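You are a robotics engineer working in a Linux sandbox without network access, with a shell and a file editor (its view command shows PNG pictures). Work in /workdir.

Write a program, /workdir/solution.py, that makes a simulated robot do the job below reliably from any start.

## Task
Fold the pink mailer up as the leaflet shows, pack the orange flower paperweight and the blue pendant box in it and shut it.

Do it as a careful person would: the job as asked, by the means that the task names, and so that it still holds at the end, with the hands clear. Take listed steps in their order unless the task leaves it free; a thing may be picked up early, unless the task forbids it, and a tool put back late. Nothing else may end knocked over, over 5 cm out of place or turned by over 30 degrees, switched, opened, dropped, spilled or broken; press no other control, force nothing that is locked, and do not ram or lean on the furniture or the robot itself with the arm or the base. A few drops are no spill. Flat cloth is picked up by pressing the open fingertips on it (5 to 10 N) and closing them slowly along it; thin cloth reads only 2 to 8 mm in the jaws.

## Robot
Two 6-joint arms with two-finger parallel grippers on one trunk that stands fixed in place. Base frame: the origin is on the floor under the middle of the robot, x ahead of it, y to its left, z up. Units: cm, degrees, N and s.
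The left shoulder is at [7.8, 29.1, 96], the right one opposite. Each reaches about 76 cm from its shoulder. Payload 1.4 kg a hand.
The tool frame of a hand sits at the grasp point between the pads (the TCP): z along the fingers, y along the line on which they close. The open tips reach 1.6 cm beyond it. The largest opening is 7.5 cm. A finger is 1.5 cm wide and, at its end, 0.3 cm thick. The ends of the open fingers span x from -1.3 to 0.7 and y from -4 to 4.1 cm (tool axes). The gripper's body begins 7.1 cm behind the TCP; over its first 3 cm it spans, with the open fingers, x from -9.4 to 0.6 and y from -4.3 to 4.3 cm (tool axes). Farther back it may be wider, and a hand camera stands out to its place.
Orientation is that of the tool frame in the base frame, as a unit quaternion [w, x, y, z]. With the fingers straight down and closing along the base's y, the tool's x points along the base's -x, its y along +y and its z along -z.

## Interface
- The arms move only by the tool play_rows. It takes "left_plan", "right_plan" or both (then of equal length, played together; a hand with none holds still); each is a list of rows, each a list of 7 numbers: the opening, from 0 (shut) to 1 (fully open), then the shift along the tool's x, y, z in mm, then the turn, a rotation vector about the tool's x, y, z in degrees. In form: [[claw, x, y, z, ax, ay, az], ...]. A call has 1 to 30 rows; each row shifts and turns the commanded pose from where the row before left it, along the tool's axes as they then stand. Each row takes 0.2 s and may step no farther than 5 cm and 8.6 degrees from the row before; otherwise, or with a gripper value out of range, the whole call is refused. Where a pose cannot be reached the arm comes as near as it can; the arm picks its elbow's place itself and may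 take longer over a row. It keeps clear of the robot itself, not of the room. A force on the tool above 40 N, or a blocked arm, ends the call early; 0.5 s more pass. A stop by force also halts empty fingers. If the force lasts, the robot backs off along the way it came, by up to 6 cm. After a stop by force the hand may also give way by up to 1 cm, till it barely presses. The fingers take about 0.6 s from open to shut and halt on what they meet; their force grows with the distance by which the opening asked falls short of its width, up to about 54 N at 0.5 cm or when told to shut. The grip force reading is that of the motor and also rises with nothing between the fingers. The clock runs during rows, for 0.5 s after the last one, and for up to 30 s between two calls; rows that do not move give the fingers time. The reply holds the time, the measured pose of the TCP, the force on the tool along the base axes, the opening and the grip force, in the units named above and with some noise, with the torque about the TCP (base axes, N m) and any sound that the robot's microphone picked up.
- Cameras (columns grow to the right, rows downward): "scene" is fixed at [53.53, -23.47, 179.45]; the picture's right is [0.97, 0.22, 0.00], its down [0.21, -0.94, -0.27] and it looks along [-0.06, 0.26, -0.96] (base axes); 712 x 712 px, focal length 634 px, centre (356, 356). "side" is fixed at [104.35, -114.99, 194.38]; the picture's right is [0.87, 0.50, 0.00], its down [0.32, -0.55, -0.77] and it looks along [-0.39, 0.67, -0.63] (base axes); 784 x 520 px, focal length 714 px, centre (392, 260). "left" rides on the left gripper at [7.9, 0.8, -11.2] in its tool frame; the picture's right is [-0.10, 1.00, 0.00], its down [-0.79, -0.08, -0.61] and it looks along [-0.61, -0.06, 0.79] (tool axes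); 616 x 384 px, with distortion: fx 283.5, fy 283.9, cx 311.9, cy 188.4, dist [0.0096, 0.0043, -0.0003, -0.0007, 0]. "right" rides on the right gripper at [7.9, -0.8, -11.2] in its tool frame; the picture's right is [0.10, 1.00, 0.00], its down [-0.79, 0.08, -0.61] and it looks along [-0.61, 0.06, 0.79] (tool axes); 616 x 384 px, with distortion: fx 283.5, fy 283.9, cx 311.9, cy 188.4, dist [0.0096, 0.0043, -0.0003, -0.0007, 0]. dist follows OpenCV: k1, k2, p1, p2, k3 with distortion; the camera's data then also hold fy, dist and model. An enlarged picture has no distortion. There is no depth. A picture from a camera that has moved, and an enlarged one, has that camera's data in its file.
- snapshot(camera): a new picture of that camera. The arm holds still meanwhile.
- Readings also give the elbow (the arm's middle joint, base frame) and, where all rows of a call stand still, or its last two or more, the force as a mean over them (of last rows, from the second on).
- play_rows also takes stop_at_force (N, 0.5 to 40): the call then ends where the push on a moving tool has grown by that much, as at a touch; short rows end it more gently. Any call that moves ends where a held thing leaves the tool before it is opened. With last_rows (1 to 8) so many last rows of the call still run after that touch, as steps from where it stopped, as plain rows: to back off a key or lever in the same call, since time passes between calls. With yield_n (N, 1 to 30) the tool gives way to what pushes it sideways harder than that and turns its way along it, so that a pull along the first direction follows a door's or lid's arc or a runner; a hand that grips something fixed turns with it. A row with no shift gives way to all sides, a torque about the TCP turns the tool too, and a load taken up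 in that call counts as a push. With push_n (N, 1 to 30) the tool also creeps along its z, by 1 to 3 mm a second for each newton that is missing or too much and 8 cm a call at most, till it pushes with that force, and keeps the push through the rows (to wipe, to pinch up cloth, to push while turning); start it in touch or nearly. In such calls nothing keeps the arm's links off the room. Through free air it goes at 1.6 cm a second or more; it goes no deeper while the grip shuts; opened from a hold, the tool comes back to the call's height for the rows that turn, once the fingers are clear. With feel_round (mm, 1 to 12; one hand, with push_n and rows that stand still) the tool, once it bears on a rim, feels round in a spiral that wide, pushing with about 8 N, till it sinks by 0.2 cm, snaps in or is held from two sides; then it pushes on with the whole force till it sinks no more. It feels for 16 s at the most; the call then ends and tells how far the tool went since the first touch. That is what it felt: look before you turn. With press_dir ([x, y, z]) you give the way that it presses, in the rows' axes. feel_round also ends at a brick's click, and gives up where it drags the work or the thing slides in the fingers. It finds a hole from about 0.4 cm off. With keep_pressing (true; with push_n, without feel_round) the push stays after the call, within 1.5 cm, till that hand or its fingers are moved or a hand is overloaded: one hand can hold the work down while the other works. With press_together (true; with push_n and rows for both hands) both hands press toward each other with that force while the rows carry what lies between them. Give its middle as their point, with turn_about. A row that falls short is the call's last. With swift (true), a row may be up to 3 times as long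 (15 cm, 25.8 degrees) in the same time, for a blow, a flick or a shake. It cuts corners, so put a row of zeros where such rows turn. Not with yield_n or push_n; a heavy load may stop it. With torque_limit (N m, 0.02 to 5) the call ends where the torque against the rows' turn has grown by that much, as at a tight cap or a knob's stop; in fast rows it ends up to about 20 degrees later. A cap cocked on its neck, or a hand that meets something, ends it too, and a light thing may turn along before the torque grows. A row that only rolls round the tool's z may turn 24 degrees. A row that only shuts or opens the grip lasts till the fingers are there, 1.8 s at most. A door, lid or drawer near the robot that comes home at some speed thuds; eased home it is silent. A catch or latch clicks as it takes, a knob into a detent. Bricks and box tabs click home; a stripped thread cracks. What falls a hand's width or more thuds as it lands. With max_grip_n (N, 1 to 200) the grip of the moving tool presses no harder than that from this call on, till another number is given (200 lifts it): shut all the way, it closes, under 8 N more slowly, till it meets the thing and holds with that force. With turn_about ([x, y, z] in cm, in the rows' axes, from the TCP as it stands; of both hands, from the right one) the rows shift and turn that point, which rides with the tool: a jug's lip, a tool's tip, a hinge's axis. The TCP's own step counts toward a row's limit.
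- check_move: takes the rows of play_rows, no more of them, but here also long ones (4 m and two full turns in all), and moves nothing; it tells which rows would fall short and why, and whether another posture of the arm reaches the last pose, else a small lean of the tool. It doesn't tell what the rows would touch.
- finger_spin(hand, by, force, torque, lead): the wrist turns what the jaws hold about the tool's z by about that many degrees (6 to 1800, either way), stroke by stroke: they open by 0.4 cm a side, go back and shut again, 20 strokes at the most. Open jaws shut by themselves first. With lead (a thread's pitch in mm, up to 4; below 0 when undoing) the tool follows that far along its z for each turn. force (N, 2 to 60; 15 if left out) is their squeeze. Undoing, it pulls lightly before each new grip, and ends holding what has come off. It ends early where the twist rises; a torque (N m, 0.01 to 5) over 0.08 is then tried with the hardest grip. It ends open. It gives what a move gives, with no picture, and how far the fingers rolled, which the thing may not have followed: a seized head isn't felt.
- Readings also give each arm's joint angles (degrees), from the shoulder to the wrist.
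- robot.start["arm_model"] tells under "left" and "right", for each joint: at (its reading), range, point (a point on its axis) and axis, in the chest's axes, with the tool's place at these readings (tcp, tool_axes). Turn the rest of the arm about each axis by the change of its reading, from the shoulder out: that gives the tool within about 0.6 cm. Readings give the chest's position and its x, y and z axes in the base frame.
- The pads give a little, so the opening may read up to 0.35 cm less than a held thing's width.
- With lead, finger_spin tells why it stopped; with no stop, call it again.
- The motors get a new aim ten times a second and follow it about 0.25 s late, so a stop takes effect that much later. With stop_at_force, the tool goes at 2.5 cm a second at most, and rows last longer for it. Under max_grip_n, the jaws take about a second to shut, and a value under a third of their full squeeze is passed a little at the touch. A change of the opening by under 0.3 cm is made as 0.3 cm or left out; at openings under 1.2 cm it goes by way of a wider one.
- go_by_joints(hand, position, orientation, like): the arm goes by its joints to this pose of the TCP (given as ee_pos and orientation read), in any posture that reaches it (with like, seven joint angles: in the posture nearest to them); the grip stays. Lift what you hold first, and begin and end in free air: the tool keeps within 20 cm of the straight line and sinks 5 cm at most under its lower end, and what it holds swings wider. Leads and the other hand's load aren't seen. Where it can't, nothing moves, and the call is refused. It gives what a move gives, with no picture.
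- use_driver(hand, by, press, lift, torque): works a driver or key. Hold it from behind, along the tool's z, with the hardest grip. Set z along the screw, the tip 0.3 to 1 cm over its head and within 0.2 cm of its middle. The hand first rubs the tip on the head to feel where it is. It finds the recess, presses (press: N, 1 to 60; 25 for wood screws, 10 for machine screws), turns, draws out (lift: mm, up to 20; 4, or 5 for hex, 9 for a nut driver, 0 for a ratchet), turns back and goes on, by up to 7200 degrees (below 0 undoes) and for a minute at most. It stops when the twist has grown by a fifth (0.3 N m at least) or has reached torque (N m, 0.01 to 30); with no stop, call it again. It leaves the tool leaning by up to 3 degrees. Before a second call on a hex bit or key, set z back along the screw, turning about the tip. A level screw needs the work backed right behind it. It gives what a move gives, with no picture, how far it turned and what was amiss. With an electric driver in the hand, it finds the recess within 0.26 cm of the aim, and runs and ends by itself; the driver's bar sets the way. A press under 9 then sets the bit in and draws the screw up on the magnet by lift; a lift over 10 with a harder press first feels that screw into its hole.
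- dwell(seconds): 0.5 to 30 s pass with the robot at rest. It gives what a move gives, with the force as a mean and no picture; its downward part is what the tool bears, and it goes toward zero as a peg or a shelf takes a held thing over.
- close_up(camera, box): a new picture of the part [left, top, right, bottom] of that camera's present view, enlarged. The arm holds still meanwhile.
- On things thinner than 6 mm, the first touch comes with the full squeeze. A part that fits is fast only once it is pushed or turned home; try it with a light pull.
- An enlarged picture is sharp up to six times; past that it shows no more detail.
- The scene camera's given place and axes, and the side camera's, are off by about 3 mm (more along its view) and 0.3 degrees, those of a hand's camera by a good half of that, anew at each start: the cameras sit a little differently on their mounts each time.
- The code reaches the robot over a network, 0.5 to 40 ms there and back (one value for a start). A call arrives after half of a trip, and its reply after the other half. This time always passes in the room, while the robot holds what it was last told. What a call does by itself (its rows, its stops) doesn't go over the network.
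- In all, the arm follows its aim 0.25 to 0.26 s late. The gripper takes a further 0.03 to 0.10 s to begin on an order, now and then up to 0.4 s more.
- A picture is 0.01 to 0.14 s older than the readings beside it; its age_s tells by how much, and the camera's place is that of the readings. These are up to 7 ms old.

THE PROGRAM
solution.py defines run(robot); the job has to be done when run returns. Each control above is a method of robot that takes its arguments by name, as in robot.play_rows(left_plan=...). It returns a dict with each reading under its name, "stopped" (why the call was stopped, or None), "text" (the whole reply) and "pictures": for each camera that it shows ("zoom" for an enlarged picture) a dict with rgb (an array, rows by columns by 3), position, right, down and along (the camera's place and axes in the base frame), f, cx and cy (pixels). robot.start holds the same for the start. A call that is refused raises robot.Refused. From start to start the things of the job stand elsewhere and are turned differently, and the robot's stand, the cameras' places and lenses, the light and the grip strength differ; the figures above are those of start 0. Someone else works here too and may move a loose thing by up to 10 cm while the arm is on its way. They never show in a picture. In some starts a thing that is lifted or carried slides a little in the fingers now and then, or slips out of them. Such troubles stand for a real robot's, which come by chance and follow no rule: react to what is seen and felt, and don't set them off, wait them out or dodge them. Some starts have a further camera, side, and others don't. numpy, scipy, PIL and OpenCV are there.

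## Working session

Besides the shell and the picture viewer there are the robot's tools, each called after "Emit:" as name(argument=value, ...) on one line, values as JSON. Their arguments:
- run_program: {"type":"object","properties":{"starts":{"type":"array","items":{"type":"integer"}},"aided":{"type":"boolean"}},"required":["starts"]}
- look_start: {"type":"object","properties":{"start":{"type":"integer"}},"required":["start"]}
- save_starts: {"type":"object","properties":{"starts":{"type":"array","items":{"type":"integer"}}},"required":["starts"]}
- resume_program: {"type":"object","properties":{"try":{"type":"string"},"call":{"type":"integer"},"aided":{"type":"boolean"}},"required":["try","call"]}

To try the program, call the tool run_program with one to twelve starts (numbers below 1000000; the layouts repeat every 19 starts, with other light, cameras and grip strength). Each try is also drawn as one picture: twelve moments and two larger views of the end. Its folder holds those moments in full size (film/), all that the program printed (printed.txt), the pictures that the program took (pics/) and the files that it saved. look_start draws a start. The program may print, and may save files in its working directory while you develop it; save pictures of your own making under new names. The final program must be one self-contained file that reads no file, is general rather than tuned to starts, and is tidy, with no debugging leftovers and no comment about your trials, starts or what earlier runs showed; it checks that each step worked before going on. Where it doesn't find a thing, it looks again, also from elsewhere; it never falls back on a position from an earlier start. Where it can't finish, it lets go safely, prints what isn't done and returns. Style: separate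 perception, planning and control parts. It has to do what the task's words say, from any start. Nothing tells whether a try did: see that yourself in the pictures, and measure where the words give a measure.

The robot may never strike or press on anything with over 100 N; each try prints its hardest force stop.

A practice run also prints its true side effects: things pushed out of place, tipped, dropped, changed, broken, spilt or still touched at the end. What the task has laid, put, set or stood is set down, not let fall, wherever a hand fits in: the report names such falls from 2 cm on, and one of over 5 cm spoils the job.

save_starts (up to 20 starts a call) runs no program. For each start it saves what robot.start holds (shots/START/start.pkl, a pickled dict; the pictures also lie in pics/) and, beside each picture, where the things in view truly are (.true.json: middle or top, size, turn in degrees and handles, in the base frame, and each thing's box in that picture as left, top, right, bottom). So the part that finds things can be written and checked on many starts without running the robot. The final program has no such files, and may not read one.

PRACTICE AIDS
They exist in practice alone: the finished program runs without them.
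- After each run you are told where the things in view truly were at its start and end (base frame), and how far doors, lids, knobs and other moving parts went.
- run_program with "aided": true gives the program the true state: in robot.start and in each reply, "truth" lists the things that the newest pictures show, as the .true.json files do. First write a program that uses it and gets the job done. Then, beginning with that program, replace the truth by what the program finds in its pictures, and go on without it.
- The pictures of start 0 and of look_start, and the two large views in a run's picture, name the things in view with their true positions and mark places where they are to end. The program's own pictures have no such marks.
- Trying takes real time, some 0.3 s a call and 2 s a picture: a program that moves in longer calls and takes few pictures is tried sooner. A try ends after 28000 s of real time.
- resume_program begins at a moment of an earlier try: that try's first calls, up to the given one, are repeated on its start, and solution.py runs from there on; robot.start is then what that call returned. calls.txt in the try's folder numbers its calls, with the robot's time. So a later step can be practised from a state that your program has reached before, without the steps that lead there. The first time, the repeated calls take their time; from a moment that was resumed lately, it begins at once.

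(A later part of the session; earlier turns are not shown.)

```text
truly, at the end (base frame, cm): pink mailer middle [46.5, 16.8, 74.1], turned -93.0 degrees; orange flower paperweight middle [45.5, 14.0, 75.4], turned -64.0 degrees; pink mailer inside top [46.9, 16.8, 74.3], turned -93.0 degrees; blue pendant box middle [46.3, 20.3, 75.3], turned -90.0 degrees; pink mailer tuck flap middle [41.2, 17.1, 84.4], turned to 56.8 degrees (shut 90.0, open 0.0); pink mailer left lid wing middle [46.7, 24.6, 80.8], turned to 87.7 degrees (shut 90.0, open 0.0); pink mailer left wall top middle [46.9, 25.3, 79.4], turned to 93.5 degrees (shut 90.0, open 0.0); pink mailer left front ear middle [44.0, 25.5, 76.6], turned to 89.4 degrees (shut 90.0, open 0.0); pink mailer lid middle [47.4, 16.8, 82.3], turned to 53.5 degrees (shut 90.0, open 0.0); pink mailer left outer wall middle [46.9, 25.7, 76.8], turned to 89.5 degrees (shut 90.0, open 0.0); pink mailer left inner wall middle [46.9, 25.0, 76.8], turned to 85.7 degrees (shut 90.0, open 0.0); pink mailer front wall middle [41.4, 17.1, 76.8], turned to 90.8 degrees (shut 90.0, open 0.0); pink mailer left back ear middle [49.8, 25.2, 76.6], turned to 89.4 degrees (shut 90.0, open 0.0); pink mailer right lid wing middle [45.9, 9.1, 80.8], turned to 89.7 degrees (shut 90.0, open 0.0); purple gift board middle [40.3, -13.6, 74.5], turned -130.0 degrees; pink mailer right wall top middle [46.0, 8.3, 79.5], turned to 78.2 degrees (shut 90.0, open 0.0)
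truly, parts that move: pink mailer front wall turns from 90 (shut) to 0 (open) degrees: -0 at the start, -0 to 159.2 on the way, 90.8 at the end; pink mailer left front ear turns from 90 (shut) to 0 (open) degrees: -0 at the start, -72.9 to 156.3 on the way, 89.4 at the end; pink mailer left outer wall turns from 90 (shut) to 0 (open) degrees: 0 at the start, -0.1 to 90.6 on the way, 89.5 at the end; pink mailer back wall turns from 90 (shut) to 0 (open) degrees: 0 at the start, -0.1 to 91.5 on the way, 91.3 at the end; pink mailer right front ear turns from 90 (shut) to 0 (open) degrees: -0 at the start, -72.9 to 164.9 on the way, 89.5 at the end; pink mailer right outer wall turns from 90 (shut) to 0 (open) degrees: -0 at the start, -0.1 to 91.2 on the way, 89.6 at the end; pink mailer left wall top turns from 90 (shut) to 0 (open) degrees: 0 at the start, -0.5 to 98.4 on the way, 93.5 at the end; pink mailer left back ear turns from 90 (shut) to 0 (open) degrees: 0 at the start, 0 to 150.4 on the way, 89.4 at the end
 -91.69] FW=93 BW=92 L=53 TF=62 RFE=99 RBE=89 ROW=90 RWT=52 RIW=120 RLW=89 LFE=100 LBE=91 LOW=90 LWT=63 LIW=100 LLW=89 cpu 5.6
TRUE [ 43.9  16.9 -92. ] FW=91 BW=91 L=53 TF=59 RFE=90 RBE=90 ROW=90 RWT=78 RIW=101 RLW=90 LFE=89 LBE=89 LOW=90 LWT=94 LIW=86 LLW=88 | err [0.2  0.12 0.31] RFE=10 RWT=-26 RIW=19 LFE=11 LWT=-30 LIW=14
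MARK 823  stage 8 t 0 real 3186
STEP shut the lid call 823
   find_place [ 44  12 -80] cpu 0.2
  move to [ 44  12 -80]
   plan_move (array([ 44.05,  14.51, -85.85]), 'left', np.float64(207.4), [array([-3.  , -4.99,  3.3 ])]) cpu 1.5
  plan left 0
   in_place [-0.    0.   -0.01] 0.88 145
LOOK [ 44.73  16.99 -91.97] FW=93 BW=92 L=53 TF=60 RFE=99 RBE=89 ROW=90 RWT=52 RIW=120 RLW=89 LFE=100 LBE=91 LOW=90 LWT=63 LIW=100 LLW=89 cpu 5.6
TRUE [ 44.5  16.9 -92. ] FW=91 BW=91 L=53 TF=58 RFE=90 RBE=90 ROW=90 RWT=78 RIW=101 RLW=90 LFE=89 LBE=89 LOW=90 LWT=94 LIW=86 LLW=88 | err [0.23 0.09 0.03] RFE=10 RWT=-26 RIW=19 LFE=11 LWT=-30 LIW=14
MARK 845  stage 8 t 0 real 3261
STEP shut the lid call 845
  plan left 0
LOOK [ 45.37  17.03 -92.53] FW=92 BW=92 L=53 TF=60 RFE=99 RBE=89 ROW=90 RWT=52 RIW=120 RLW=89 LFE=100 LBE=91 LOW=90 LWT=63 LIW=100 LLW=89 cpu 6.5
TRUE [ 45.1  16.9 -92. ] FW=91 BW=91 L=54 TF=57 RFE=90 RBE=90 ROW=90 RWT=78 RIW=101 RLW=90 LFE=89 LBE=89 LOW=90 LWT=94 LIW=86 LLW=88 | err [ 0.27  0.13 -0.53] RFE=10 RWT=-26 RIW=19 LFE=11 LWT=-30 LIW=14
MARK 866  stage 8 t 0 real 3331
STEP shut the lid call 866
   find_place [ 44  12 -80] cpu 0.3
  move to [ 44  12 -80]
   plan_move (array([ 44.68,  14.51, -86.27]), 'left', np.float64(210.8), [array([-3.  , -5.05,  3.3 ])]) cpu 1.7
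  plan left 0
LOOK [ 46.03  16.98 -92.81] FW=92 BW=92 L=53 TF=59 RFE=99 RBE=89 ROW=90 RWT=53 RIW=120 RLW=89 LFE=100 LBE=91 LOW=90 LWT=64 LIW=100 LLW=89 cpu 6.5
TRUE [ 45.8  16.9 -93. ] FW=91 BW=91 L=54 TF=57 RFE=90 RBE=90 ROW=90 RWT=78 RIW=101 RLW=90 LFE=89 LBE=89 LOW=90 LWT=94 LIW=86 LLW=88 | err [0.23 0.08 0.19] RFE=10 RWT=-26 RIW=19 LFE=11 LWT=-30 LIW=14
MARK 887  stage 8 t 0 real 3403
STEP shut the lid call 887
  plan left 0
LOOK [ 46.69  16.94 -93.1 ] FW=92 BW=92 L=53 TF=59 RFE=99 RBE=89 ROW=90 RWT=53 RIW=120 RLW=90 LFE=100 LBE=91 LOW=90 LWT=63 LIW=100 LLW=89 cpu 6.9
TRUE [ 46.5  16.8 -93. ] FW=91 BW=91 L=54 TF=57 RFE=90 RBE=90 ROW=90 RWT=78 RIW=101 RLW=90 LFE=89 LBE=89 LOW=90 LWT=94 LIW=86 LLW=88 | err [ 0.19  0.14 -0.1 ] RFE=10 RWT=-26 RIW=19 LFE=11 LWT=-30 LIW=14
MARK 908  stage 8 t 0 real 3471
STUCK failed to shut the lid

start 44: the program ran to its end; ended at 1718 s after 879 calls; force stops 0; side effects: none; picture: runs/089_start44/film.png
truly, at the start (base frame, cm): pink mailer middle [38.7, 16.0, 74.1], turned -102.0 degrees; orange flower paperweight middle [47.7, -12.1, 76.2], turned 88.0 degrees; pink mailer inside top [39.1, 15.9, 74.3], turned -102.0 degrees; blue pendant box middle [37.2, -11.8, 76.1], turned 93.0 degrees; pink mailer front wall middle [31.1, 17.6, 74.1], turned to 0.0 degrees (shut 90.0, open 0.0); pink mailer right front ear middle [28.9, 7.2, 74.1], turned to -0.0 degrees (shut 90.0, open 0.0); pink mailer right outer wall middle [36.2, 4.7, 74.1], turned to -0.0 degrees (shut 90.0, open 0.0); pink mailer right wall top middle [35.6, 1.8, 74.1], turned to -0.0 degrees (shut 90.0, open 0.0); pink mailer left front ear middle [33.6, 28.1, 74.1], turned to -0.0 degrees (shut 90.0, open 0.0); pink mailer right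 inner wall middle [35.0, -1.0, 74.1], turned to -0.0 degrees (shut 90.0, open 0.0); pink mailer back wall middle [46.4, 14.3, 74.1], turned to -0.0 degrees (shut 90.0, open 0.0); pink mailer left outer wall middle [41.2, 27.2, 74.1], turned to -0.0 degrees (shut 90.0, open 0.0); pink mailer right back ear middle [43.9, 3.8, 74.1], turned to 0.0 degrees (shut 90.0, open 0.0); pink mailer left wall top middle [41.8, 30.1, 74.1], turned to -0.0 degrees (shut 90.0, open 0.0); pink mailer left back ear middle [48.5, 24.8, 74.1], turned to 0.0 degrees (shut 90.0, open 0.0); pink mailer left inner wall middle [42.5, 32.9, 74.1], turned to -0.0 degrees (shut 90.0, open 0.0)
truly, at the end (base frame, cm): pink mailer middle [31.5, 25.7, 74.1], turned -77.0 degrees; orange flower paperweight middle [35.2, 22.3, 75.4], turned 152.0 degrees; pink mailer inside top [31.9, 25.8, 74.3], turned -77.0 degrees; blue pendant box middle [32.3, 29.1, 75.3], turned 103.0 degrees; pink mailer tuck flap middle [27.3, 24.8, 85.5], turned to 60.2 degrees (shut 90.0, open 0.0); pink mailer lid middle [33.0, 26.1, 82.8], turned to 48.0 degrees (shut 90.0, open 0.0); pink mailer left lid wing middle [30.0, 33.2, 81.5], turned to 92.5 degrees (shut 90.0, open 0.0); pink mailer left wall top middle [29.6, 34.0, 79.5], turned to 79.6 degrees (shut 90.0, open 0.0); pink mailer right lid wing middle [33.4, 18.2, 81.5], turned to 88.7 degrees (shut 90.0, open 0.0); pink mailer left inner wall middle [29.7, 33.7, 77.0], turned to 99.5 degrees (shut 90.0, open 0.0); pink mailer left outer wall middle [29.6, 34.4, 76.8], turned to 89.6 degrees (shut 90.0, open 0.0); pink mailer left front ear middle [26.8, 33.4, 76.6], turned to 89.4 degrees (shut 90.0, open 0.0); pink mailer left back ear middle [32.5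, 34.7, 76.7], turned to 89.4 degrees (shut 90.0, open 0.0); pink mailer front wall middle [26.6, 24.6, 76.8], turned to 90.6 degrees (shut 90.0, open 0.0); pink mailer back wall middle [36.6, 26.9, 76.8], turned to 89.5 degrees (shut 90.0, open 0.0); pink mailer right wall top middle [33.4, 17.4, 79.5], turned to 82.4 degrees (shut 90.0, open 0.0)
truly, parts that move: pink mailer front wall turns from 90 (shut) to 0 (open) degrees: 0 at the start, 0 to 159.2 on the way, 90.6 at the end; pink mailer right front ear turns from 90 (shut) to 0 (open) degrees: -0 at the start, -73 to 158.6 on the way, 89.4 at the end; pink mailer right outer wall turns from 90 (shut) to 0 (open) degrees: -0 at the start, -0.1 to 90.7 on the way, 89.5 at the end; pink mailer right wall top turns from 90 (shut) to 0 (open) degrees: -0 at the start, -0.3 to 96.9 on the way, 82.4 at the end; pink mailer left front ear turns from 90 (shut) to 0 (open) degrees: -0 at the start, -73 to 149.8 on the way, 89.4 at the end; pink mailer right inner wall turns from 90 (shut) to 0 (open) degrees: -0 at the start, -0 to 111.6 on the way, 96.8 at the end; pink mailer back wall turns from 90 (shut) to 0 (open) degrees: -0 at the start, -0 to 91.5 on the way, 89.5 at the end; pink mailer left outer wall turns from 90 (shut) to 0 (open) degrees: -0 at the start, -0.1 to 90.5 on the way, 89.6 at the end
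eal 3058
STEP shut the lid call 788
   find_place [ 44  12 -80] cpu 0.2
  move to [ 44  12 -80]
   plan_move (array([ 44.,  12., -80.]), 'left', np.float64(212.4), [array([ 3. , -5.1,  3.3])]) cpu 1.5
  plan left 0
   in_place [-0.01 -0.01  0.03] 0.90 141
LOOK [ 42.28  27.73 -75.95] FW=91 BW=92 L=52 TF=52 RFE=88 RBE=91 ROW=90 RWT=52 RIW=108 RLW=81 LFE=83 LBE=90 LOW=90 LWT=67 LIW=96 LLW=89 cpu 5.6
TRUE [ 41.5  27.7 -76. ] FW=91 BW=91 L=54 TF=50 RFE=90 RBE=89 ROW=90 RWT=82 RIW=97 RLW=89 LFE=90 LBE=90 LOW=90 LWT=80 LIW=100 LLW=93 | err [0.78 0.03 0.05] RWT=-31 RIW=12 RLW=-8 LFE=-6 LWT=-12 LIW=-4 LLW=-4
MARK 810  stage 8 t 0 real 3133
STEP shut the lid call 810
  plan left 0
TEXT 816 ['stopped in row 3 (left hand): the held thing left the tool; the commanded pose is now the measured one']
LOOK [ 42.97  27.97 -75.97] FW=91 BW=93 L=52 TF=51 RFE=88 RBE=91 ROW=90 RWT=52 RIW=108 RLW=87 LFE=83 LBE=90 LOW=90 LWT=67 LIW=96 LLW=89 cpu 5.8
TRUE [ 42.2  28.  -76. ] FW=91 BW=91 L=54 TF=48 RFE=90 RBE=89 ROW=90 RWT=82 RIW=97 RLW=89 LFE=90 LBE=90 LOW=90 LWT=80 LIW=100 LLW=93 | err [ 0.77 -0.03  0.03] TF=3 RWT=-31 RIW=12 LFE=-6 LWT=-13 LIW=-4 LLW=-4
MARK 833  stage 8 t 0 real 3202
STEP shut the lid call 833
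   find_place [ 44  12 -80] cpu 0.2
  move to [ 44  12 -80]
   plan_move (array([ 43.31,  22.65, -77.32]), 'left', np.float64(214.8), [array([-3. , -5.1,  3.3])]) cpu 1.5
  plan left 0
TEXT 840 ['stopped in row 2 (left hand): the held thing left the tool; the commanded pose is now the measured one']
LOOK [ 43.76  28.23 -75.58] FW=91 BW=92 L=53 TF=46 RFE=88 RBE=91 ROW=90 RWT=52 RIW=108 RLW=84 LFE=83 LBE=90 LOW=90 LWT=67 LIW=96 LLW=89 cpu 6.5
TRUE [ 43.   28.2 -75. ] FW=91 BW=91 L=54 TF=43 RFE=90 RBE=89 ROW=90 RWT=82 RIW=97 RLW=89 LFE=90 LBE=90 LOW=90 LWT=80 LIW=100 LLW=92 | err [ 0.76  0.03 -0.58] RWT=-31 RIW=12 RLW=-5 LFE=-6 LWT=-13 LIW=-4 LLW=-4
MARK 856  stage 8 t 0 real 3276
STEP shut the lid call 856
  plan left 0
TEXT 863 ['stopped in row 2 (left hand): the held thing left the tool; the commanded pose is now the measured one']
LOOK [ 32.36  25.75 -77.13] FW=91 BW=91 L=47 TF=63 RFE=88 RBE=91 ROW=90 RWT=52 RIW=108 RLW=83 LFE=83 LBE=90 LOW=90 LWT=67 LIW=96 LLW=93 cpu 6.5
TRUE [ 31.5  25.7 -77. ] FW=91 BW=90 L=48 TF=60 RFE=89 RBE=89 ROW=90 RWT=82 RIW=97 RLW=89 LFE=89 LBE=89 LOW=90 LWT=80 LIW=100 LLW=92 | err [ 0.86  0.05 -0.13] RWT=-31 RIW=12 RLW=-6 LFE=-6 LWT=-13 LIW=-4
MARK 879  stage 8 t 0 real 3357
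STUCK failed to shut the lid

start 45: the program ran to its end; ended at 1380 s after 743 calls; force stops 1, the hardest at 40 N; side effects: none; picture: runs/089_start45/film.png
truly, at the start (base frame, cm): pink mailer middle [48.6, 22.3, 74.2], turned -105.0 degrees; orange flower paperweight middle [45.6, -13.9, 76.2], turned -130.0 degrees; pink mailer inside top [49.0, 22.2, 74.3], turned -105.0 degrees; blue pendant box middle [53.6, -20.7, 76.1], turned -125.0 degrees; pink mailer left front ear middle [44.0, 34.6, 74.1], turned to 0.0 degrees (shut 90.0, open 0.0); pink mailer front wall middle [41.1, 24.3, 74.2], turned to 0.0 degrees (shut 90.0, open 0.0); pink mailer left inner wall middle [53.1, 39.1, 74.2], turned to 0.0 degrees (shut 90.0, open 0.0); pink mailer left wall top middle [52.3, 36.3, 74.2], turned to 0.0 degrees (shut 90.0, open 0.0); pink mailer left outer wall middle [51.6, 33.4, 74.2], turned to 0.0 degrees (shut 90.0, open 0.0); purple gift board middle [50.2, -17.8, 74.5], turned -130.0 degrees
truly, at the end (base frame, cm): pink mailer middle [44.1, 11.4, 74.2], turned -82.0 degrees; orange flower paperweight middle [45.6, -13.9, 76.2], turned -130.0 degrees; pink mailer inside top [44.5, 11.4, 74.3], turned -82.0 degrees; blue pendant box middle [53.6, -20.7, 76.1], turned -125.0 degrees; pink mailer left lid wing middle [48.1, 21.6, 84.5], turned to 7.4 degrees (shut 90.0, open 0.0); pink mailer tuck flap middle [50.2, 12.2, 91.7], turned to -0.1 degrees (shut 90.0, open 0.0); pink mailer left front ear middle [39.8, 20.0, 76.6], turned to 72.3 degrees (shut 90.0, open 0.0); pink mailer left inner wall middle [41.6, 28.6, 74.2], turned to 0.3 degrees (shut 90.0, open 0.0); pink mailer left wall top middle [42.0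, 25.7, 74.2], turned to 0.3 degrees (shut 90.0, open 0.0); pink mailer left back ear middle [45.9, 20.8, 76.8], turned to 74.6 degrees (shut 90.0, open 0.0); pink mailer left outer wall middle [42.5, 22.8, 74.2], turned to -0.2 degrees (shut 90.0, open 0.0); pink mailer lid middle [49.7, 12.2, 84.4], turned to -1.4 degrees (shut 90.0, open 0.0); pink mailer front wall middle [39.0, 10.7, 76.8], turned to 91.0 degrees (shut 90.0, open 0.0); purple gift board middle [50.2, -17.8, 74.5], turned -130.0 degrees; pink mailer back wall middle [49.3, 12.1, 76.8], turned to 87.6 degrees (shut 90.0, open 0.0); pink mailer right wall top middle [45.3, 2.9, 79.5], turned to 84.9 degrees (shut 90.0, open 0.0)
truly, parts that move: pink mailer left front ear turns from 90 (shut) to 0 (open) degrees: 0 at the start, -25.9 to 151.8 on the way, 72.3 at the end; pink mailer front wall turns from 90 (shut) to 0 (open) degrees: 0 at the start, 0 to 145.6 on the way, 91 at the end; pink mailer left inner wall turns from 90 (shut) to 0 (open) degrees: 0 at the start, 0 to 0.3 on the way, 0.3 at the end; pink mailer left wall top turns from 90 (shut) to 0 (open) degrees: 0 at the start, -0.1 to 0.3 on the way, 0.3 at the end; pink mailer left outer wall turns from 90 (shut) to 0 (open) degrees: 0 at the start, -0.8 to 3.2 on the way, -0.2 at the end; pink mailer right front ear turns from 90 (shut) to 0 (open) degrees: -0 at the start, -25.9 to 144.9 on the way, 89.4 at the end; pink mailer right outer wall turns from 90 (shut) to 0 (open) degrees: -0 at the start, -0.1 to 90.6 on the way, 89.5 at the end; pink mailer right wall top turns from 90 (shut) to 0 (open) degrees: -0 at the start, -0.1 to 97 on the way, 84.9 at the end
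86 LOW=2 LWT=72 LIW=100 LLW=8 cpu 4.2
TRUE [ 42.5  13.5 -82. ] FW=91 BW=87 RFE=89 RBE=89 ROW=90 RWT=83 RIW=96 LFE=90 LBE=85 LLW=8 | err [-0.06  0.22 -0.28] RFE=7 RWT=-36 RIW=4 LWT=71 LIW=100
MARK 556  stage 5 t 0 real 2235
  plan left 15
   in_place [-0.01 -0.01 -0.02] 0.90 220
LOOK [ 41.93  14.36 -81.44] FW=92 BW=89 L=-1 RFE=104 RBE=90 ROW=90 RWT=49 RIW=101 LFE=92 LBE=79 LOW=3 LWT=68 LIW=104 LLW=8 cpu 9.6
TRUE [ 42.   14.2 -82. ] FW=91 BW=88 RFE=89 RBE=89 ROW=90 RWT=84 RIW=96 LFE=72 LBE=78 LLW=8 | err [-0.07  0.16  0.56] RFE=15 RWT=-34 RIW=5 LFE=20 LWT=68 LIW=103
MARK 608  stage 5 t 0 real 2436
STEP roll in the left side call 608
  plan left 15
LOOK [ 41.59  15.15 -80.62] FW=91 BW=89 L=-1 RFE=100 RBE=90 ROW=90 RWT=50 RIW=101 LFE=92 LBE=90 LOW=3 LWT=67 LIW=103 LLW=8 cpu 9.5
TRUE [ 41.6  15.  -81. ] FW=91 BW=88 RFE=89 RBE=89 ROW=90 RWT=84 RIW=95 LFE=72 LBE=88 LLW=8 | err [-0.01  0.15  0.38] RFE=11 RWT=-34 RIW=5 LFE=20 LWT=67 LIW=103
MARK 659  stage 5 t 0 real 2625
STEP roll in the left side call 659
   find_place [ 45  11 -82] cpu 0.4
  move to [ 45  11 -82]
   plan_move (array([ 45.,  11., -82.]), 'left', np.float64(0.1), [array([ 3.  , -5.08,  3.3 ])]) cpu 0.3
LOOK [ 44.62  10.83 -82.52] FW=91 BW=88 RFE=92 RBE=90 ROW=90 RWT=51 RIW=101 LFE=73 LBE=89 LOW=1 LWT=68 LIW=104 LLW=8 cpu 4.1
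TRUE [ 44.7  10.6 -83. ] FW=91 BW=88 RFE=89 RBE=89 ROW=90 RWT=84 RIW=95 LFE=72 LBE=88 LLW=8 | err [-0.08  0.23  0.48] RWT=-33 RIW=6 LWT=68 LIW=104
MARK 672  stage 5 t 0 real 2662
  plan left 15
LOOK [ 44.    11.58 -81.84] FW=92 BW=88 L=-2 RFE=92 RBE=90 ROW=90 RWT=51 RIW=101 LFE=73 LBE=75 LOW=1 LWT=70 LIW=102 LLW=8 cpu 9.5
TRUE [ 44.1  11.4 -82. ] FW=91 BW=88 L=-2 RFE=89 RBE=89 ROW=90 RWT=85 RIW=95 LFE=72 LBE=75 LLW=7 | err [-0.1   0.18  0.16] RWT=-33 RIW=7 LWT=70 LIW=102
MARK 725  stage 5 t 0 real 2853
STEP roll in the left side call 725
  plan left 14
TEXT 732 ['stopped in row 14 (left hand): the force on the tool passed its limit at 40 N (the readings are from after the stop); the commanded pose is now the measured one']
Trying to roll in the left side: an arm was stopped by what it met
LOOK [ 44.02  11.57 -81.84] FW=92 BW=88 L=-2 RFE=100 RBE=90 ROW=90 RWT=52 RIW=101 LFE=73 LBE=75 LWT=72 LIW=100 LLW=8 cpu 8.5
TRUE [ 44.1  11.4 -82. ] FW=91 BW=88 L=-1 RFE=89 RBE=89 ROW=90 RWT=85 RIW=94 LFE=72 LBE=75 LLW=7 | err [-0.08  0.17  0.16] RFE=11 RWT=-33 RIW=7 LWT=71 LIW=100
MARK 743  stage 5 t 0 real 2906
STUCK failed to roll in the left side

start 46: the program ran to its end; ended at 1538 s after 764 calls; force stops 0; side effects: none; picture: runs/089_start46/film.png
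truly, at the start (base frame, cm): pink mailer middle [32.8, 13.3, 74.1], turned -72.0 degrees; orange flower paperweight middle [60.9, -16.5, 76.2], turned 2.0 degrees; pink mailer inside top [33.2, 13.5, 74.3], turned -72.0 degrees; blue pendant box middle [60.5, -6.0, 76.1], turned 7.0 degrees; pink mailer left outer wall middle [29.4, 24.3, 74.1], turned to -0.0 degrees (shut 90.0, open 0.0); pink mailer left back ear middle [36.9, 25.9, 74.1], turned to 0.0 degrees (shut 90.0, open 0.0); pink mailer left wall top middle [28.5, 27.1, 74.1], turned to -0.0 degrees (shut 90.0, open 0.0); pink mailer back wall middle [40.3, 15.7, 74.1], turned to -0.0 degrees (shut 90.0, open 0.0); pink mailer left inner wall middle [27.6, 29.9, 74.1], turned to -0.0 degrees (shut 90.0, open 0.0); pink mailer left front ear middle [22.3, 21.3, 74.1], turned to -0.0 degrees (shut 90.0, open 0.0); pink mailer left lid wing middle [44.7, 27.2, 74.1], turned to 0.0 degrees (shut 90.0, open 0.0); pink mailer front wall middle [25.4, 11.0, 74.1], turned to 0.0 degrees (shut 90.0, open 0.0); pink mailer lid middle [47.6, 18.0, 74.1], turned to -0.0 degrees (shut 90.0, open 0.0); pink mailer right back ear middle [43.4, 5.4, 74.1], turned to 0.0 degrees (shut 90.0, open 0.0); pink mailer right outer wall middle [36.3, 2.4, 74.1], turned to -0.0 degrees (shut 90.0, open 0.0); pink mailer tuck flap middle [54.5, 20.2, 74.1], turned to -0.0 degrees (shut 90.0, open 0.0)
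truly, at the end (base frame, cm): pink mailer middle [26.5, 29.9, 74.1], turned -56.0 degrees; orange flower paperweight middle [30.5, 27.8, 75.4], turned 24.0 degrees; pink mailer inside top [26.8, 30.1, 74.3], turned -56.0 degrees; blue pendant box middle [25.4, 33.6, 75.3], turned -57.0 degrees; pink mailer lid middle [26.5, 29.9, 79.2], turned to 91.0 degrees (shut 90.0, open 0.0); pink mailer left wall top middle [21.7, 37.0, 79.5], turned to 80.8 degrees (shut 90.0, open 0.0); pink mailer right wall top middle [31.2, 22.8, 79.5], turned to 79.8 degrees (shut 90.0, open 0.0); pink mailer back wall middle [30.7, 32.8, 76.8], turned to 91.4 degrees (shut 90.0, open 0.0); pink mailer left lid wing middle [22.3, 36.3, 77.3], turned to 91.8 degrees (shut 90.0, open 0.0); pink mailer right lid wing middle [30.8, 23.6, 77.3], turned to 90.1 degrees (shut 90.0, open 0.0); pink mailer left inner wall middle [22.0, 36.7, 77.0], turned to 98.4 degrees (shut 90.0, open 0.0); pink mailer right inner wall middle [31.0, 23.2, 77.0], turned to 99.3 degrees (shut 90.0, open 0.0); pink mailer left back ear middle [24.1, 38.6, 76.6], turned to 89.5 degrees (shut 90.0, open 0.0); pink mailer tuck flap middle [22.4, 27.2, 76.7], turned to 88.5 degrees (shut 90.0, open 0.0); pink mailer right back ear middle [33.6, 24.4, 76.6], turned to 89.5 degrees (shut 90.0, open 0.0); pink mailer front wall middle [22.2, 27.0, 76.8], turned to 89.1 degrees (shut 90.0, open 0.0)
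truly, parts that move: pink mailer left outer wall turns from 90 (shut) to 0 (open) degrees: -0 at the start, -0.4 to 90.5 on the way, 89.5 at the end; pink mailer left back ear turns from 90 (shut) to 0 (open) degrees: 0 at the start, 0 to 151.1 on the way, 89.5 at the end; pink mailer left wall top turns from 90 (shut) to 0 (open) degrees: -0 at the start, -0.7 to 94.4 on the way, 80.8 at the end; pink mailer back wall turns from 90 (shut) to 0 (open) degrees: -0 at the start, -0.2 to 91.5 on the way, 91.4 at the end; pink mailer left inner wall turns from 90 (shut) to 0 (open) degrees: -0 at the start, -0 to 100.7 on the way, 98.4 at the end; pink mailer left front ear turns from 90 (shut) to 0 (open) degrees: -0 at the start, -68.5 to 152.9 on the way, 89.4 at the end; pink mailer left lid wing turns from 90 (shut) to 0 (open) degrees: 0 at the start, 0 to 154.8 on the way, 91.8 at the end; pink mailer front wall turns from 90 (shut) to 0 (open) degrees: 0 at the start, 0 to 157.8 on the way, 89.1 at the end
 plan right 41
   in_place [-0.02  0.   -0.01] 0.66 106
LOOK [ 43.71   0.44 -77.73] FW=92 BW=90 L=1 TF=48 RFE=88 RBE=90 ROW=91 RWT=57 RIW=121 RLW=92 LFE=88 LBE=83 LOW=90 LWT=68 LIW=126 LLW=93 cpu 3.1
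TRUE [ 43.4   0.2 -78. ] FW=91 BW=90 L=1 TF=47 RFE=90 RBE=89 ROW=90 RWT=80 RIW=99 RLW=90 LFE=90 LBE=89 LOW=90 LWT=81 LIW=98 LLW=92 | err [0.31 0.24 0.27] RWT=-23 RIW=21 LBE=-6 LWT=-12 LIW=27
MARK 704  stage 8 t 0 real 2786
STEP fold in the tuck flap call 704
  plan left 3
   in_place [ 0.    0.02 -0.07] 0.94 158
TEXT 710 ['stopped in row 20 (left hand): the held thing left the tool; the commanded pose is now the measured one']
LOOK [ 45.11   1.33 -84.51] FW=92 BW=91 L=22 TF=74 RFE=88 RBE=90 ROW=91 RWT=58 RIW=121 RLW=91 LFE=88 LBE=83 LOW=90 LWT=68 LIW=126 LLW=93 cpu 9.5
TRUE [ 44.8   1.1 -85. ] FW=91 BW=91 L=29 TF=72 RFE=90 RBE=89 ROW=90 RWT=80 RIW=99 RLW=90 LFE=90 LBE=90 LOW=90 LWT=81 LIW=98 LLW=92 | err [0.31 0.23 0.49] L=-7 RWT=-21 RIW=21 LBE=-6 LWT=-12 LIW=28
MARK 718  stage 8 t 0 real 2856
STEP shut the lid call 718
  plan left 1
   in_place [ 0.01  0.01 -0.08] 0.74 90
TEXT 725 ['stopped in row 3 (left hand): the held thing left the tool; the commanded pose is now the measured one']
TEXT 726 ['stopped in row 3 (left hand): the held thing left the tool; the commanded pose is now the measured one']
TEXT 727 ['stopped in row 5 (left hand): the held thing left the tool; the commanded pose is now the measured one']
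TEXT 736 ['heard: thud']
LOOK [ 26.78  29.96 -54.66] FW=91 BW=90 L=31 TF=85 RFE=88 RBE=90 ROW=90 RWT=58 RIW=121 RLW=90 LFE=88 LBE=83 LOW=90 LWT=69 LIW=126 LLW=77 cpu 5.5
TRUE [ 26.5  29.9 -55. ] FW=90 BW=89 L=31 TF=84 RFE=90 RBE=89 ROW=90 RWT=80 RIW=99 RLW=90 LFE=89 LBE=89 LOW=90 LWT=81 LIW=98 LLW=92 | err [0.28 0.06 0.34] RWT=-21 RIW=21 LBE=-6 LWT=-12 LIW=28 LLW=-14
MARK 742  stage 8 t 0 real 2960
STEP shut the lid call 742
  plan left 1
   in_place [ 0.01  0.   -0.08] 0.66 132
TEXT 751 ['stopped in row 2 (left hand): the held thing left the tool; the commanded pose is now the measured one']
LOOK [ 26.77  30.02 -55.89] FW=90 BW=92 L=89 TF=93 RFE=88 RBE=90 ROW=90 RWT=58 RIW=121 RLW=70 LFE=88 LBE=83 LOW=91 LWT=69 LIW=126 LLW=48 cpu 5.1
TRUE [ 26.5  29.9 -56. ] FW=89 BW=91 L=91 TF=88 RFE=89 RBE=90 ROW=90 RWT=80 RIW=99 RLW=90 LFE=89 LBE=90 LOW=90 LWT=81 LIW=98 LLW=92 | err [0.27 0.12 0.11] TF=4 RWT=-21 RIW=21 RLW=-20 LBE=-6 LWT=-12 LIW=28 LLW=-44
MARK 764  stage 8 t 0 real 3032
STUCK the left lid wing sticks out

start 48: the program ran to its end; ended at 1645 s after 807 calls; force stops 0; side effects: none; picture: runs/089_start48/film.png
truly, at the start (base frame, cm): pink mailer middle [26.6, -7.8, 74.1], turned -60.0 degrees; orange flower paperweight middle [35.4, -51.9, 76.2], turned 17.0 degrees; pink mailer inside top [26.9, -7.6, 74.3], turned -60.0 degrees; blue pendant box middle [32.4, -41.9, 76.1], turned 22.0 degrees; pink mailer right inner wall middle [35.4, -22.8, 74.1], turned to -0.0 degrees (shut 90.0, open 0.0); pink mailer right front ear middle [25.4, -20.9, 74.1], turned to -0.0 degrees (shut 90.0, open 0.0); pink mailer right wall top middle [33.9, -20.3, 74.1], turned to -0.0 degrees (shut 90.0, open 0.0); pink mailer right outer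 wall middle [32.4, -17.7, 74.1], turned to -0.0 degrees (shut 90.0, open 0.0); purple gift board middle [33.7, -46.2, 74.5], turned 17.0 degrees; pink mailer left lid wing middle [35.1, 8.4, 74.1], turned to 0.0 degrees (shut 90.0, open 0.0); pink mailer right back ear middle [38.6, -13.1, 74.1], turned to 0.0 degrees (shut 90.0, open 0.0); pink mailer front wall middle [19.9, -11.7, 74.1], turned to 0.0 degrees (shut 90.0, open 0.0); pink mailer left back ear middle [27.7, 5.3, 74.1], turned to 0.0 degrees (shut 90.0, open 0.0); pink mailer left inner wall middle [17.8, 7.2, 74.1], turned to -0.0 degrees (shut 90.0, open 0.0); pink mailer left wall top middle [19.2, 4.7, 74.1], turned to -0.0 degrees (shut 90.0, open 0.0); pink mailer back wall middle [33.3, -3.8, 74.1], turned to -0.0 degrees (shut 90.0, open 0.0)
truly, at the end (base frame, cm): pink mailer middle [45.0, -0.1, 74.1], turned -84.0 degrees; orange flower paperweight middle [45.0, -3.7, 75.4], turned 114.0 degrees; pink mailer inside top [45.4, -0.1, 74.3], turned -84.0 degrees; blue pendant box middle [44.5, 2.9, 75.3], turned 97.0 degrees; purple gift board middle [33.8, -46.2, 74.5], turned 17.0 degrees; pink mailer left wall top middle [44.0, 8.3, 79.5], turned to 80.3 degrees (shut 90.0, open 0.0); pink mailer left front ear middle [41.1, 8.0, 76.7], turned to 89.4 degrees (shut 90.0, open 0.0); pink mailer left outer wall middle [44.0, 8.7, 76.8], turned to 89.5 degrees (shut 90.0, open 0.0); pink mailer right wall top middle [45.9, -8.6, 79.5], turned to 80.6 degrees (shut 90.0, open 0.0); pink mailer left inner wall middle [44.1, 8.0, 77.0], turned to 98.8 degrees (shut 90.0, open 0.0); pink mailer left lid wing middle [44.2, 7.6, 77.3], turned to 88.8 degrees (shut 90.0, open 0.0); pink mailer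 right front ear middle [43.0, -8.9, 76.7], turned to 89.5 degrees (shut 90.0, open 0.0); pink mailer left back ear middle [46.9, 8.7, 76.6], turned to 89.5 degrees (shut 90.0, open 0.0); pink mailer right outer wall middle [45.9, -8.9, 76.8], turned to 89.5 degrees (shut 90.0, open 0.0); pink mailer right inner wall middle [45.8, -8.2, 77.0], turned to 98.5 degrees (shut 90.0, open 0.0); pink mailer right lid wing middle [45.9, -7.7, 77.3], turned to 90.8 degrees (shut 90.0, open 0.0)
truly, parts that move: pink mailer right inner wall turns from 90 (shut) to 0 (open) degrees: -0 at the start, -0.1 to 109.7 on the way, 98.5 at the end; pink mailer right front ear turns from 90 (shut) to 0 (open) degrees: -0 at the start, -28.8 to 170.8 on the way, 89.5 at the end; pink mailer right wall top turns from 90 (shut) to 0 (open) degrees: -0 at the start, -0.2 to 90.6 on the way, 80.6 at the end; pink mailer right outer wall turns from 90 (shut) to 0 (open) degrees: -0 at the start, -0.2 to 90.5 on the way, 89.5 at the end; pink mailer left lid wing turns from 90 (shut) to 0 (open) degrees: 0 at the start, -4 to 149.5 on the way, 88.8 at the end; pink mailer right back ear turns from 90 (shut) to 0 (open) degrees: 0 at the start, 0 to 149.9 on the way, 89.4 at the end; pink mailer front wall turns from 90 (shut) to 0 (open) degrees: 0 at the start, 0 to 147.1 on the way, 89.3 at the end; pink mailer left back ear turns from 90 (shut) to 0 (open) degrees: 0 at the start, 0 to 154.9 on the way, 89.5 at the end
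y([ 44.,  12., -80.]), 'left', np.float64(3.8), [array([ 3.  , -5.07,  3.3 ])]) cpu 0.2
   in_place [ 1.03 -2.04 -2.66] 0.38 138
Trying to bend the tuck flap: the mailer isn't where it was
LOOK [ 39.46  -4.69 -85.8 ] FW=92 BW=92 L=-2 RFE=92 RBE=89 ROW=90 RWT=60 RIW=102 RLW=91 LFE=94 LBE=88 LOW=90 LWT=92 LIW=96 LLW=90 cpu 3.2
TRUE [ 40.2  -5.1 -86. ] FW=91 BW=91 RFE=90 RBE=90 ROW=90 RWT=81 RIW=98 RLW=91 LFE=90 LBE=90 LOW=90 LWT=80 LIW=99 LLW=89 | err [-0.74  0.41  0.2 ] RWT=-20 RIW=3 LFE=4 LWT=12
MARK 740  stage 8 t 0 real 2878
STEP bend the tuck flap call 740
   find_place [ 44   0 -80] cpu 1.3
  move to [ 44   0 -80]
   plan_move (array([ 44.,   0., -80.]), 'left', np.float64(1.3), [array([-3.  , -5.05,  3.3 ])]) cpu 0.2
   in_place [ 0.01 -0.02 -0.08] 0.52 134
LOOK [ 44.08  -0.08 -80.28] FW=92 BW=91 L=-2 RFE=82 RBE=89 ROW=90 RWT=60 RIW=102 RLW=91 LFE=94 LBE=88 LOW=90 LWT=94 LIW=97 LLW=90 cpu 2.1
TRUE [ 44.9  -0.5 -81. ] FW=91 BW=91 RFE=90 RBE=90 ROW=90 RWT=81 RIW=98 RLW=91 LFE=90 LBE=90 LOW=90 LWT=80 LIW=99 LLW=89 | err [-0.82  0.42  0.72] RFE=-7 RWT=-20 RIW=3 LFE=4 LWT=14
MARK 752  stage 8 t 0 real 2913
  plan right 25
   in_place [ 0.   -0.01 -0.04] 0.90 151
LOOK [ 44.05  -0.04 -80.22] FW=91 BW=91 TF=51 RFE=82 RBE=89 ROW=90 RWT=60 RIW=102 RLW=91 LFE=94 LBE=88 LOW=90 LWT=95 LIW=97 LLW=90 cpu 2.9
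TRUE [ 44.8  -0.5 -80. ] FW=91 BW=90 L=1 TF=50 RFE=90 RBE=90 ROW=90 RWT=81 RIW=98 RLW=91 LFE=90 LBE=89 LOW=90 LWT=80 LIW=99 LLW=89 | err [-0.75  0.46 -0.22] RFE=-8 RWT=-21 RIW=3 LFE=4 LWT=14
MARK 775  stage 8 t 0 real 3039
STEP fold in the tuck flap call 775
  plan left 4
   in_place [ 0.   -0.    0.01] 0.91 252
LOOK [ 44.34   0.41 -84.77] FW=92 BW=91 L=27 TF=85 RFE=82 RBE=89 ROW=90 RWT=60 RIW=102 RLW=91 LFE=92 LBE=88 LOW=91 LWT=95 LIW=96 LLW=91 cpu 9.1
TRUE [ 45.1  -0.1 -85. ] FW=91 BW=91 L=32 TF=82 RFE=90 RBE=89 ROW=90 RWT=81 RIW=98 RLW=91 LFE=90 LBE=90 LOW=90 LWT=80 LIW=99 LLW=89 | err [-0.76  0.51  0.23] L=-5 RFE=-8 RWT=-21 RIW=3 LWT=15
MARK 787  stage 8 t 0 real 3111
STEP shut the lid call 787
  plan left 1
   in_place [-0.01  0.    0.  ] 0.54 96
LOOK [ 44.15   0.37 -83.41] FW=90 BW=92 L=91 TF=84 RFE=80 RBE=89 ROW=90 RWT=60 RIW=102 RLW=88 LFE=108 LBE=88 LOW=91 LWT=95 LIW=96 LLW=88 cpu 10.6
TRUE [ 45.   -0.1 -84. ] FW=89 BW=91 L=92 TF=88 RFE=90 RBE=89 ROW=90 RWT=81 RIW=98 RLW=91 LFE=89 LBE=90 LOW=90 LWT=80 LIW=99 LLW=89 | err [-0.85  0.47  0.59] TF=-4 RFE=-9 RWT=-20 RIW=4 LFE=19 LWT=15
MARK 807  stage 8 t 0 real 3187
```

```bash
cd /workdir; for s in 39 41 43 44 46; do echo == $s; python3 tools/brief.py 089_start$s | tail -n 9 | cut -c1-250 | sed -E 's/ (RWT|RIW|LWT|LIW|RFE|LFE|LBE|RBE)[+-][0-9]+//g'; done
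```

```text
== 39
tuck flap @776 [l4] <782 ['stopped in row 16 (left hand): the held thing left the tool; the commanded pose is now the measured one'> => 42.0,12.6,-87 L=7 TF=69 ERR [-0.62, 0.1, 0.28] #792
tuck flap @792 [l2] <798 ['stopped in row 24 (left hand): the held thing left the tool; the commanded pose is now the measured one'> => 44.3,12.1,-90 L=40 TF=79 ERR [-0.69, 0.09, -0.31] #806
shut the lid @806 [l0] => 44.9,12.0,-90 L=53 TF=59 ERR [-0.6, 0.08, 0.04] #828
shut the lid @828 [l0] => 45.3,12.0,-90  ERR [-0.66, 0.08, -0.15] #850
shut the lid @850 mv [ 42 9 -80] (shift211.8) [l0] => 45.7,11.9,-90  ERR [-0.67, 0.09, 0.13] #872
shut the lid @872 [l0] => 45.8,11.9,-90  ERR [-0.6, 0.08, 0.4] #893
shut the lid @893 mv [ 42 9 -80] (shift211.7) [l0] => 46.1,11.9,-89  ERR [-0.63, 0.07, -0.54] #914
shut the lid @914 [l0] => 46.2,11.9,-89  ERR [-0.67, 0.06, -0.47] #935
 !!STUCK failed to shut the lid
== 41
[r15] => 42.0,14.0,-84  ERR [-0.01, -0.22, 0.24] #501
bend the left lid wing @503 [l12] => 41.7,14.0,-84 LLW=63 ERR [-0.03, -0.27, 0.39] #526
left lid wing @526 [l3] => 41.2,14.0,-84 LLW=88 ERR [-0.01, -0.26, 0.19] #547
bend the right lid wing @547 [r10] => 41.2,13.8,-85 RLW=63 ERR [-0.02, -0.21, 0.34] #571
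right lid wing @571 [r15] => 42.2,14.4,-85 LWT=85 LIW=94 ERR [-0.01, -0.22, 0.26] #592
right lid wing @592 [r16] => 42.5,14.5,-87 RLW=90 LWT=88 LIW=91 ERR [-0.05, -0.23, 0.27] #613
bend the tuck flap @613 [r23] => 42.8,14.7,-88 RLW=86 TF=44 ERR [-0.01, -0.2, -0.65] #638
tuck flap @638 [l11] <644 ['stopped in row 25 (left hand): the held thing left the tool; the commanded pose is now the measured one'> => 42.8,14.2,-89 L=28 TF=83 ERR [-0.01, -0.24, -0.28] #652
shut the lid @652 [l0] => 42.3,14.2,-89 L=68 TF=103 ERR [-0.08, -0.22, -0.46] L+24 TF-20 RLW-23 LLW-13 #672
== 43
bend the tuck flap @739 [r21] => 39.7,17.4,-88 TF=50 ERR [0.29, 0.14, -0.0] #763
tuck flap @763 [l6] <769 ['stopped in row 28 (left hand): the held thing left the tool; the commanded pose is now the measured one'> => 42.8,16.8,-91 L=39 TF=78 ERR [0.23, 0.18, 0.15] #779
shut the lid @779 [l0] => 43.4,16.9,-91 L=53 TF=61 ERR [0.27, 0.09, -0.5] #801
shut the lid @801 [l0] => 43.9,16.9,-92  ERR [0.2, 0.12, 0.31] #823
shut the lid @823 mv [ 44 12 -80] (shift207.4) [l0] => 44.5,16.9,-92  ERR [0.23, 0.09, 0.03] #845
shut the lid @845 [l0] => 45.1,16.9,-92  ERR [0.27, 0.13, -0.53] #866
shut the lid @866 mv [ 44 12 -80] (shift210.8) [l0] => 45.8,16.9,-93  ERR [0.23, 0.08, 0.19] #887
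shut the lid @887 [l0] => 46.5,16.8,-93  ERR [0.19, 0.14, -0.1] #908
 !!STUCK failed to shut the lid
== 44
[r14] => 37.1,27.1,-79 RLW=82 TF=49 ERR [0.73, -0.01, -0.49] #732
tuck flap @732 [l6] <736 ['stopped in row 28 (left hand): the held thing left the tool; the commanded pose is now the measured one'> => 39.7,27.4,-77 L=38 TF=79 RLW=88 ERR [0.77, 0.02, 0.03] #744
shut the lid @744 [l0] => 40.3,27.5,-77 L=53 TF=55 ERR [0.76, 0.01, 0.4] RLW-9 #766
shut the lid @766 [l0] => 40.9,27.8,-76 TF=52 ERR [0.75, -0.06, -0.5] RLW-9 #788
shut the lid @788 mv [ 44 12 -80] (shift212.4) [l0] => 41.5,27.7,-76  ERR [0.78, 0.03, 0.05] RLW-8 #810
shut the lid @810 [l0] <816 ['stopped in row 3 (left hand): the held thing left the tool; the commanded pose is now the measured one']> => 42.2,28.0,-76  ERR [0.77, -0.03, 0.03] #833
shut the lid @833 mv [ 44 12 -80] (shift214.8) [l0] <840 ['stopped in row 2 (left hand): the held thing left the tool; the commanded pose is now the measured one']> => 43.0,28.2,-75 TF=43 ERR [0.76, 0.03, -0.58] #856
shut the lid @856 [l0] <863 ['stopped in row 2 (left hand): the held thing left the tool; the commanded pose is now the measured one']> => 31.5,25.7,-77 L=48 TF=60 ERR [0.86, 0.05, -0.13] #879
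 !!STUCK failed to shut the lid
== 46
left lid wing @605 [l11] => 41.7,13.5,-83 LLW=92 ERR [0.27, 0.23, 0.19] #625
bend the right lid wing @625 [r16] => 41.4,13.1,-84 RLW=63 ERR [0.33, 0.2, 0.13] #648
right lid wing @648 [r19] => 41.7,13.1,-84 RLW=91 ERR [0.25, 0.24, 0.03] #668
bend the tuck flap @668 mv [ 44 0 -80] (shift5.1) => 43.5,0.0,-80  ERR [0.32, 0.19, 0.23] #681
[r41] => 43.4,0.2,-78 TF=47 ERR [0.31, 0.24, 0.27] #704
tuck flap @704 [l3] <710 ['stopped in row 20 (left hand): the held thing left the tool; the commanded pose is now the measured one'> => 44.8,1.1,-85 L=29 TF=72 ERR [0.31, 0.23, 0.49] #718
shut the lid @718 [l1] <725 ['stopped in row 3 (left hand): the held thing left the tool; the commanded pose is now the measured one']> <726 ['stopped in row 3 (left hand): the held thing left the tool; the commanded pose is now the measured one']> <
shut the lid @742 [l1] <751 ['stopped in row 2 (left hand): the held thing left the tool; the commanded pose is now the measured one']> => 26.5,29.9,-56 L=91 TF=88 ERR [0.27, 0.12, 0.11] RLW-20 LLW-44 #764
 !!STUCK the left lid wing sticks out
```

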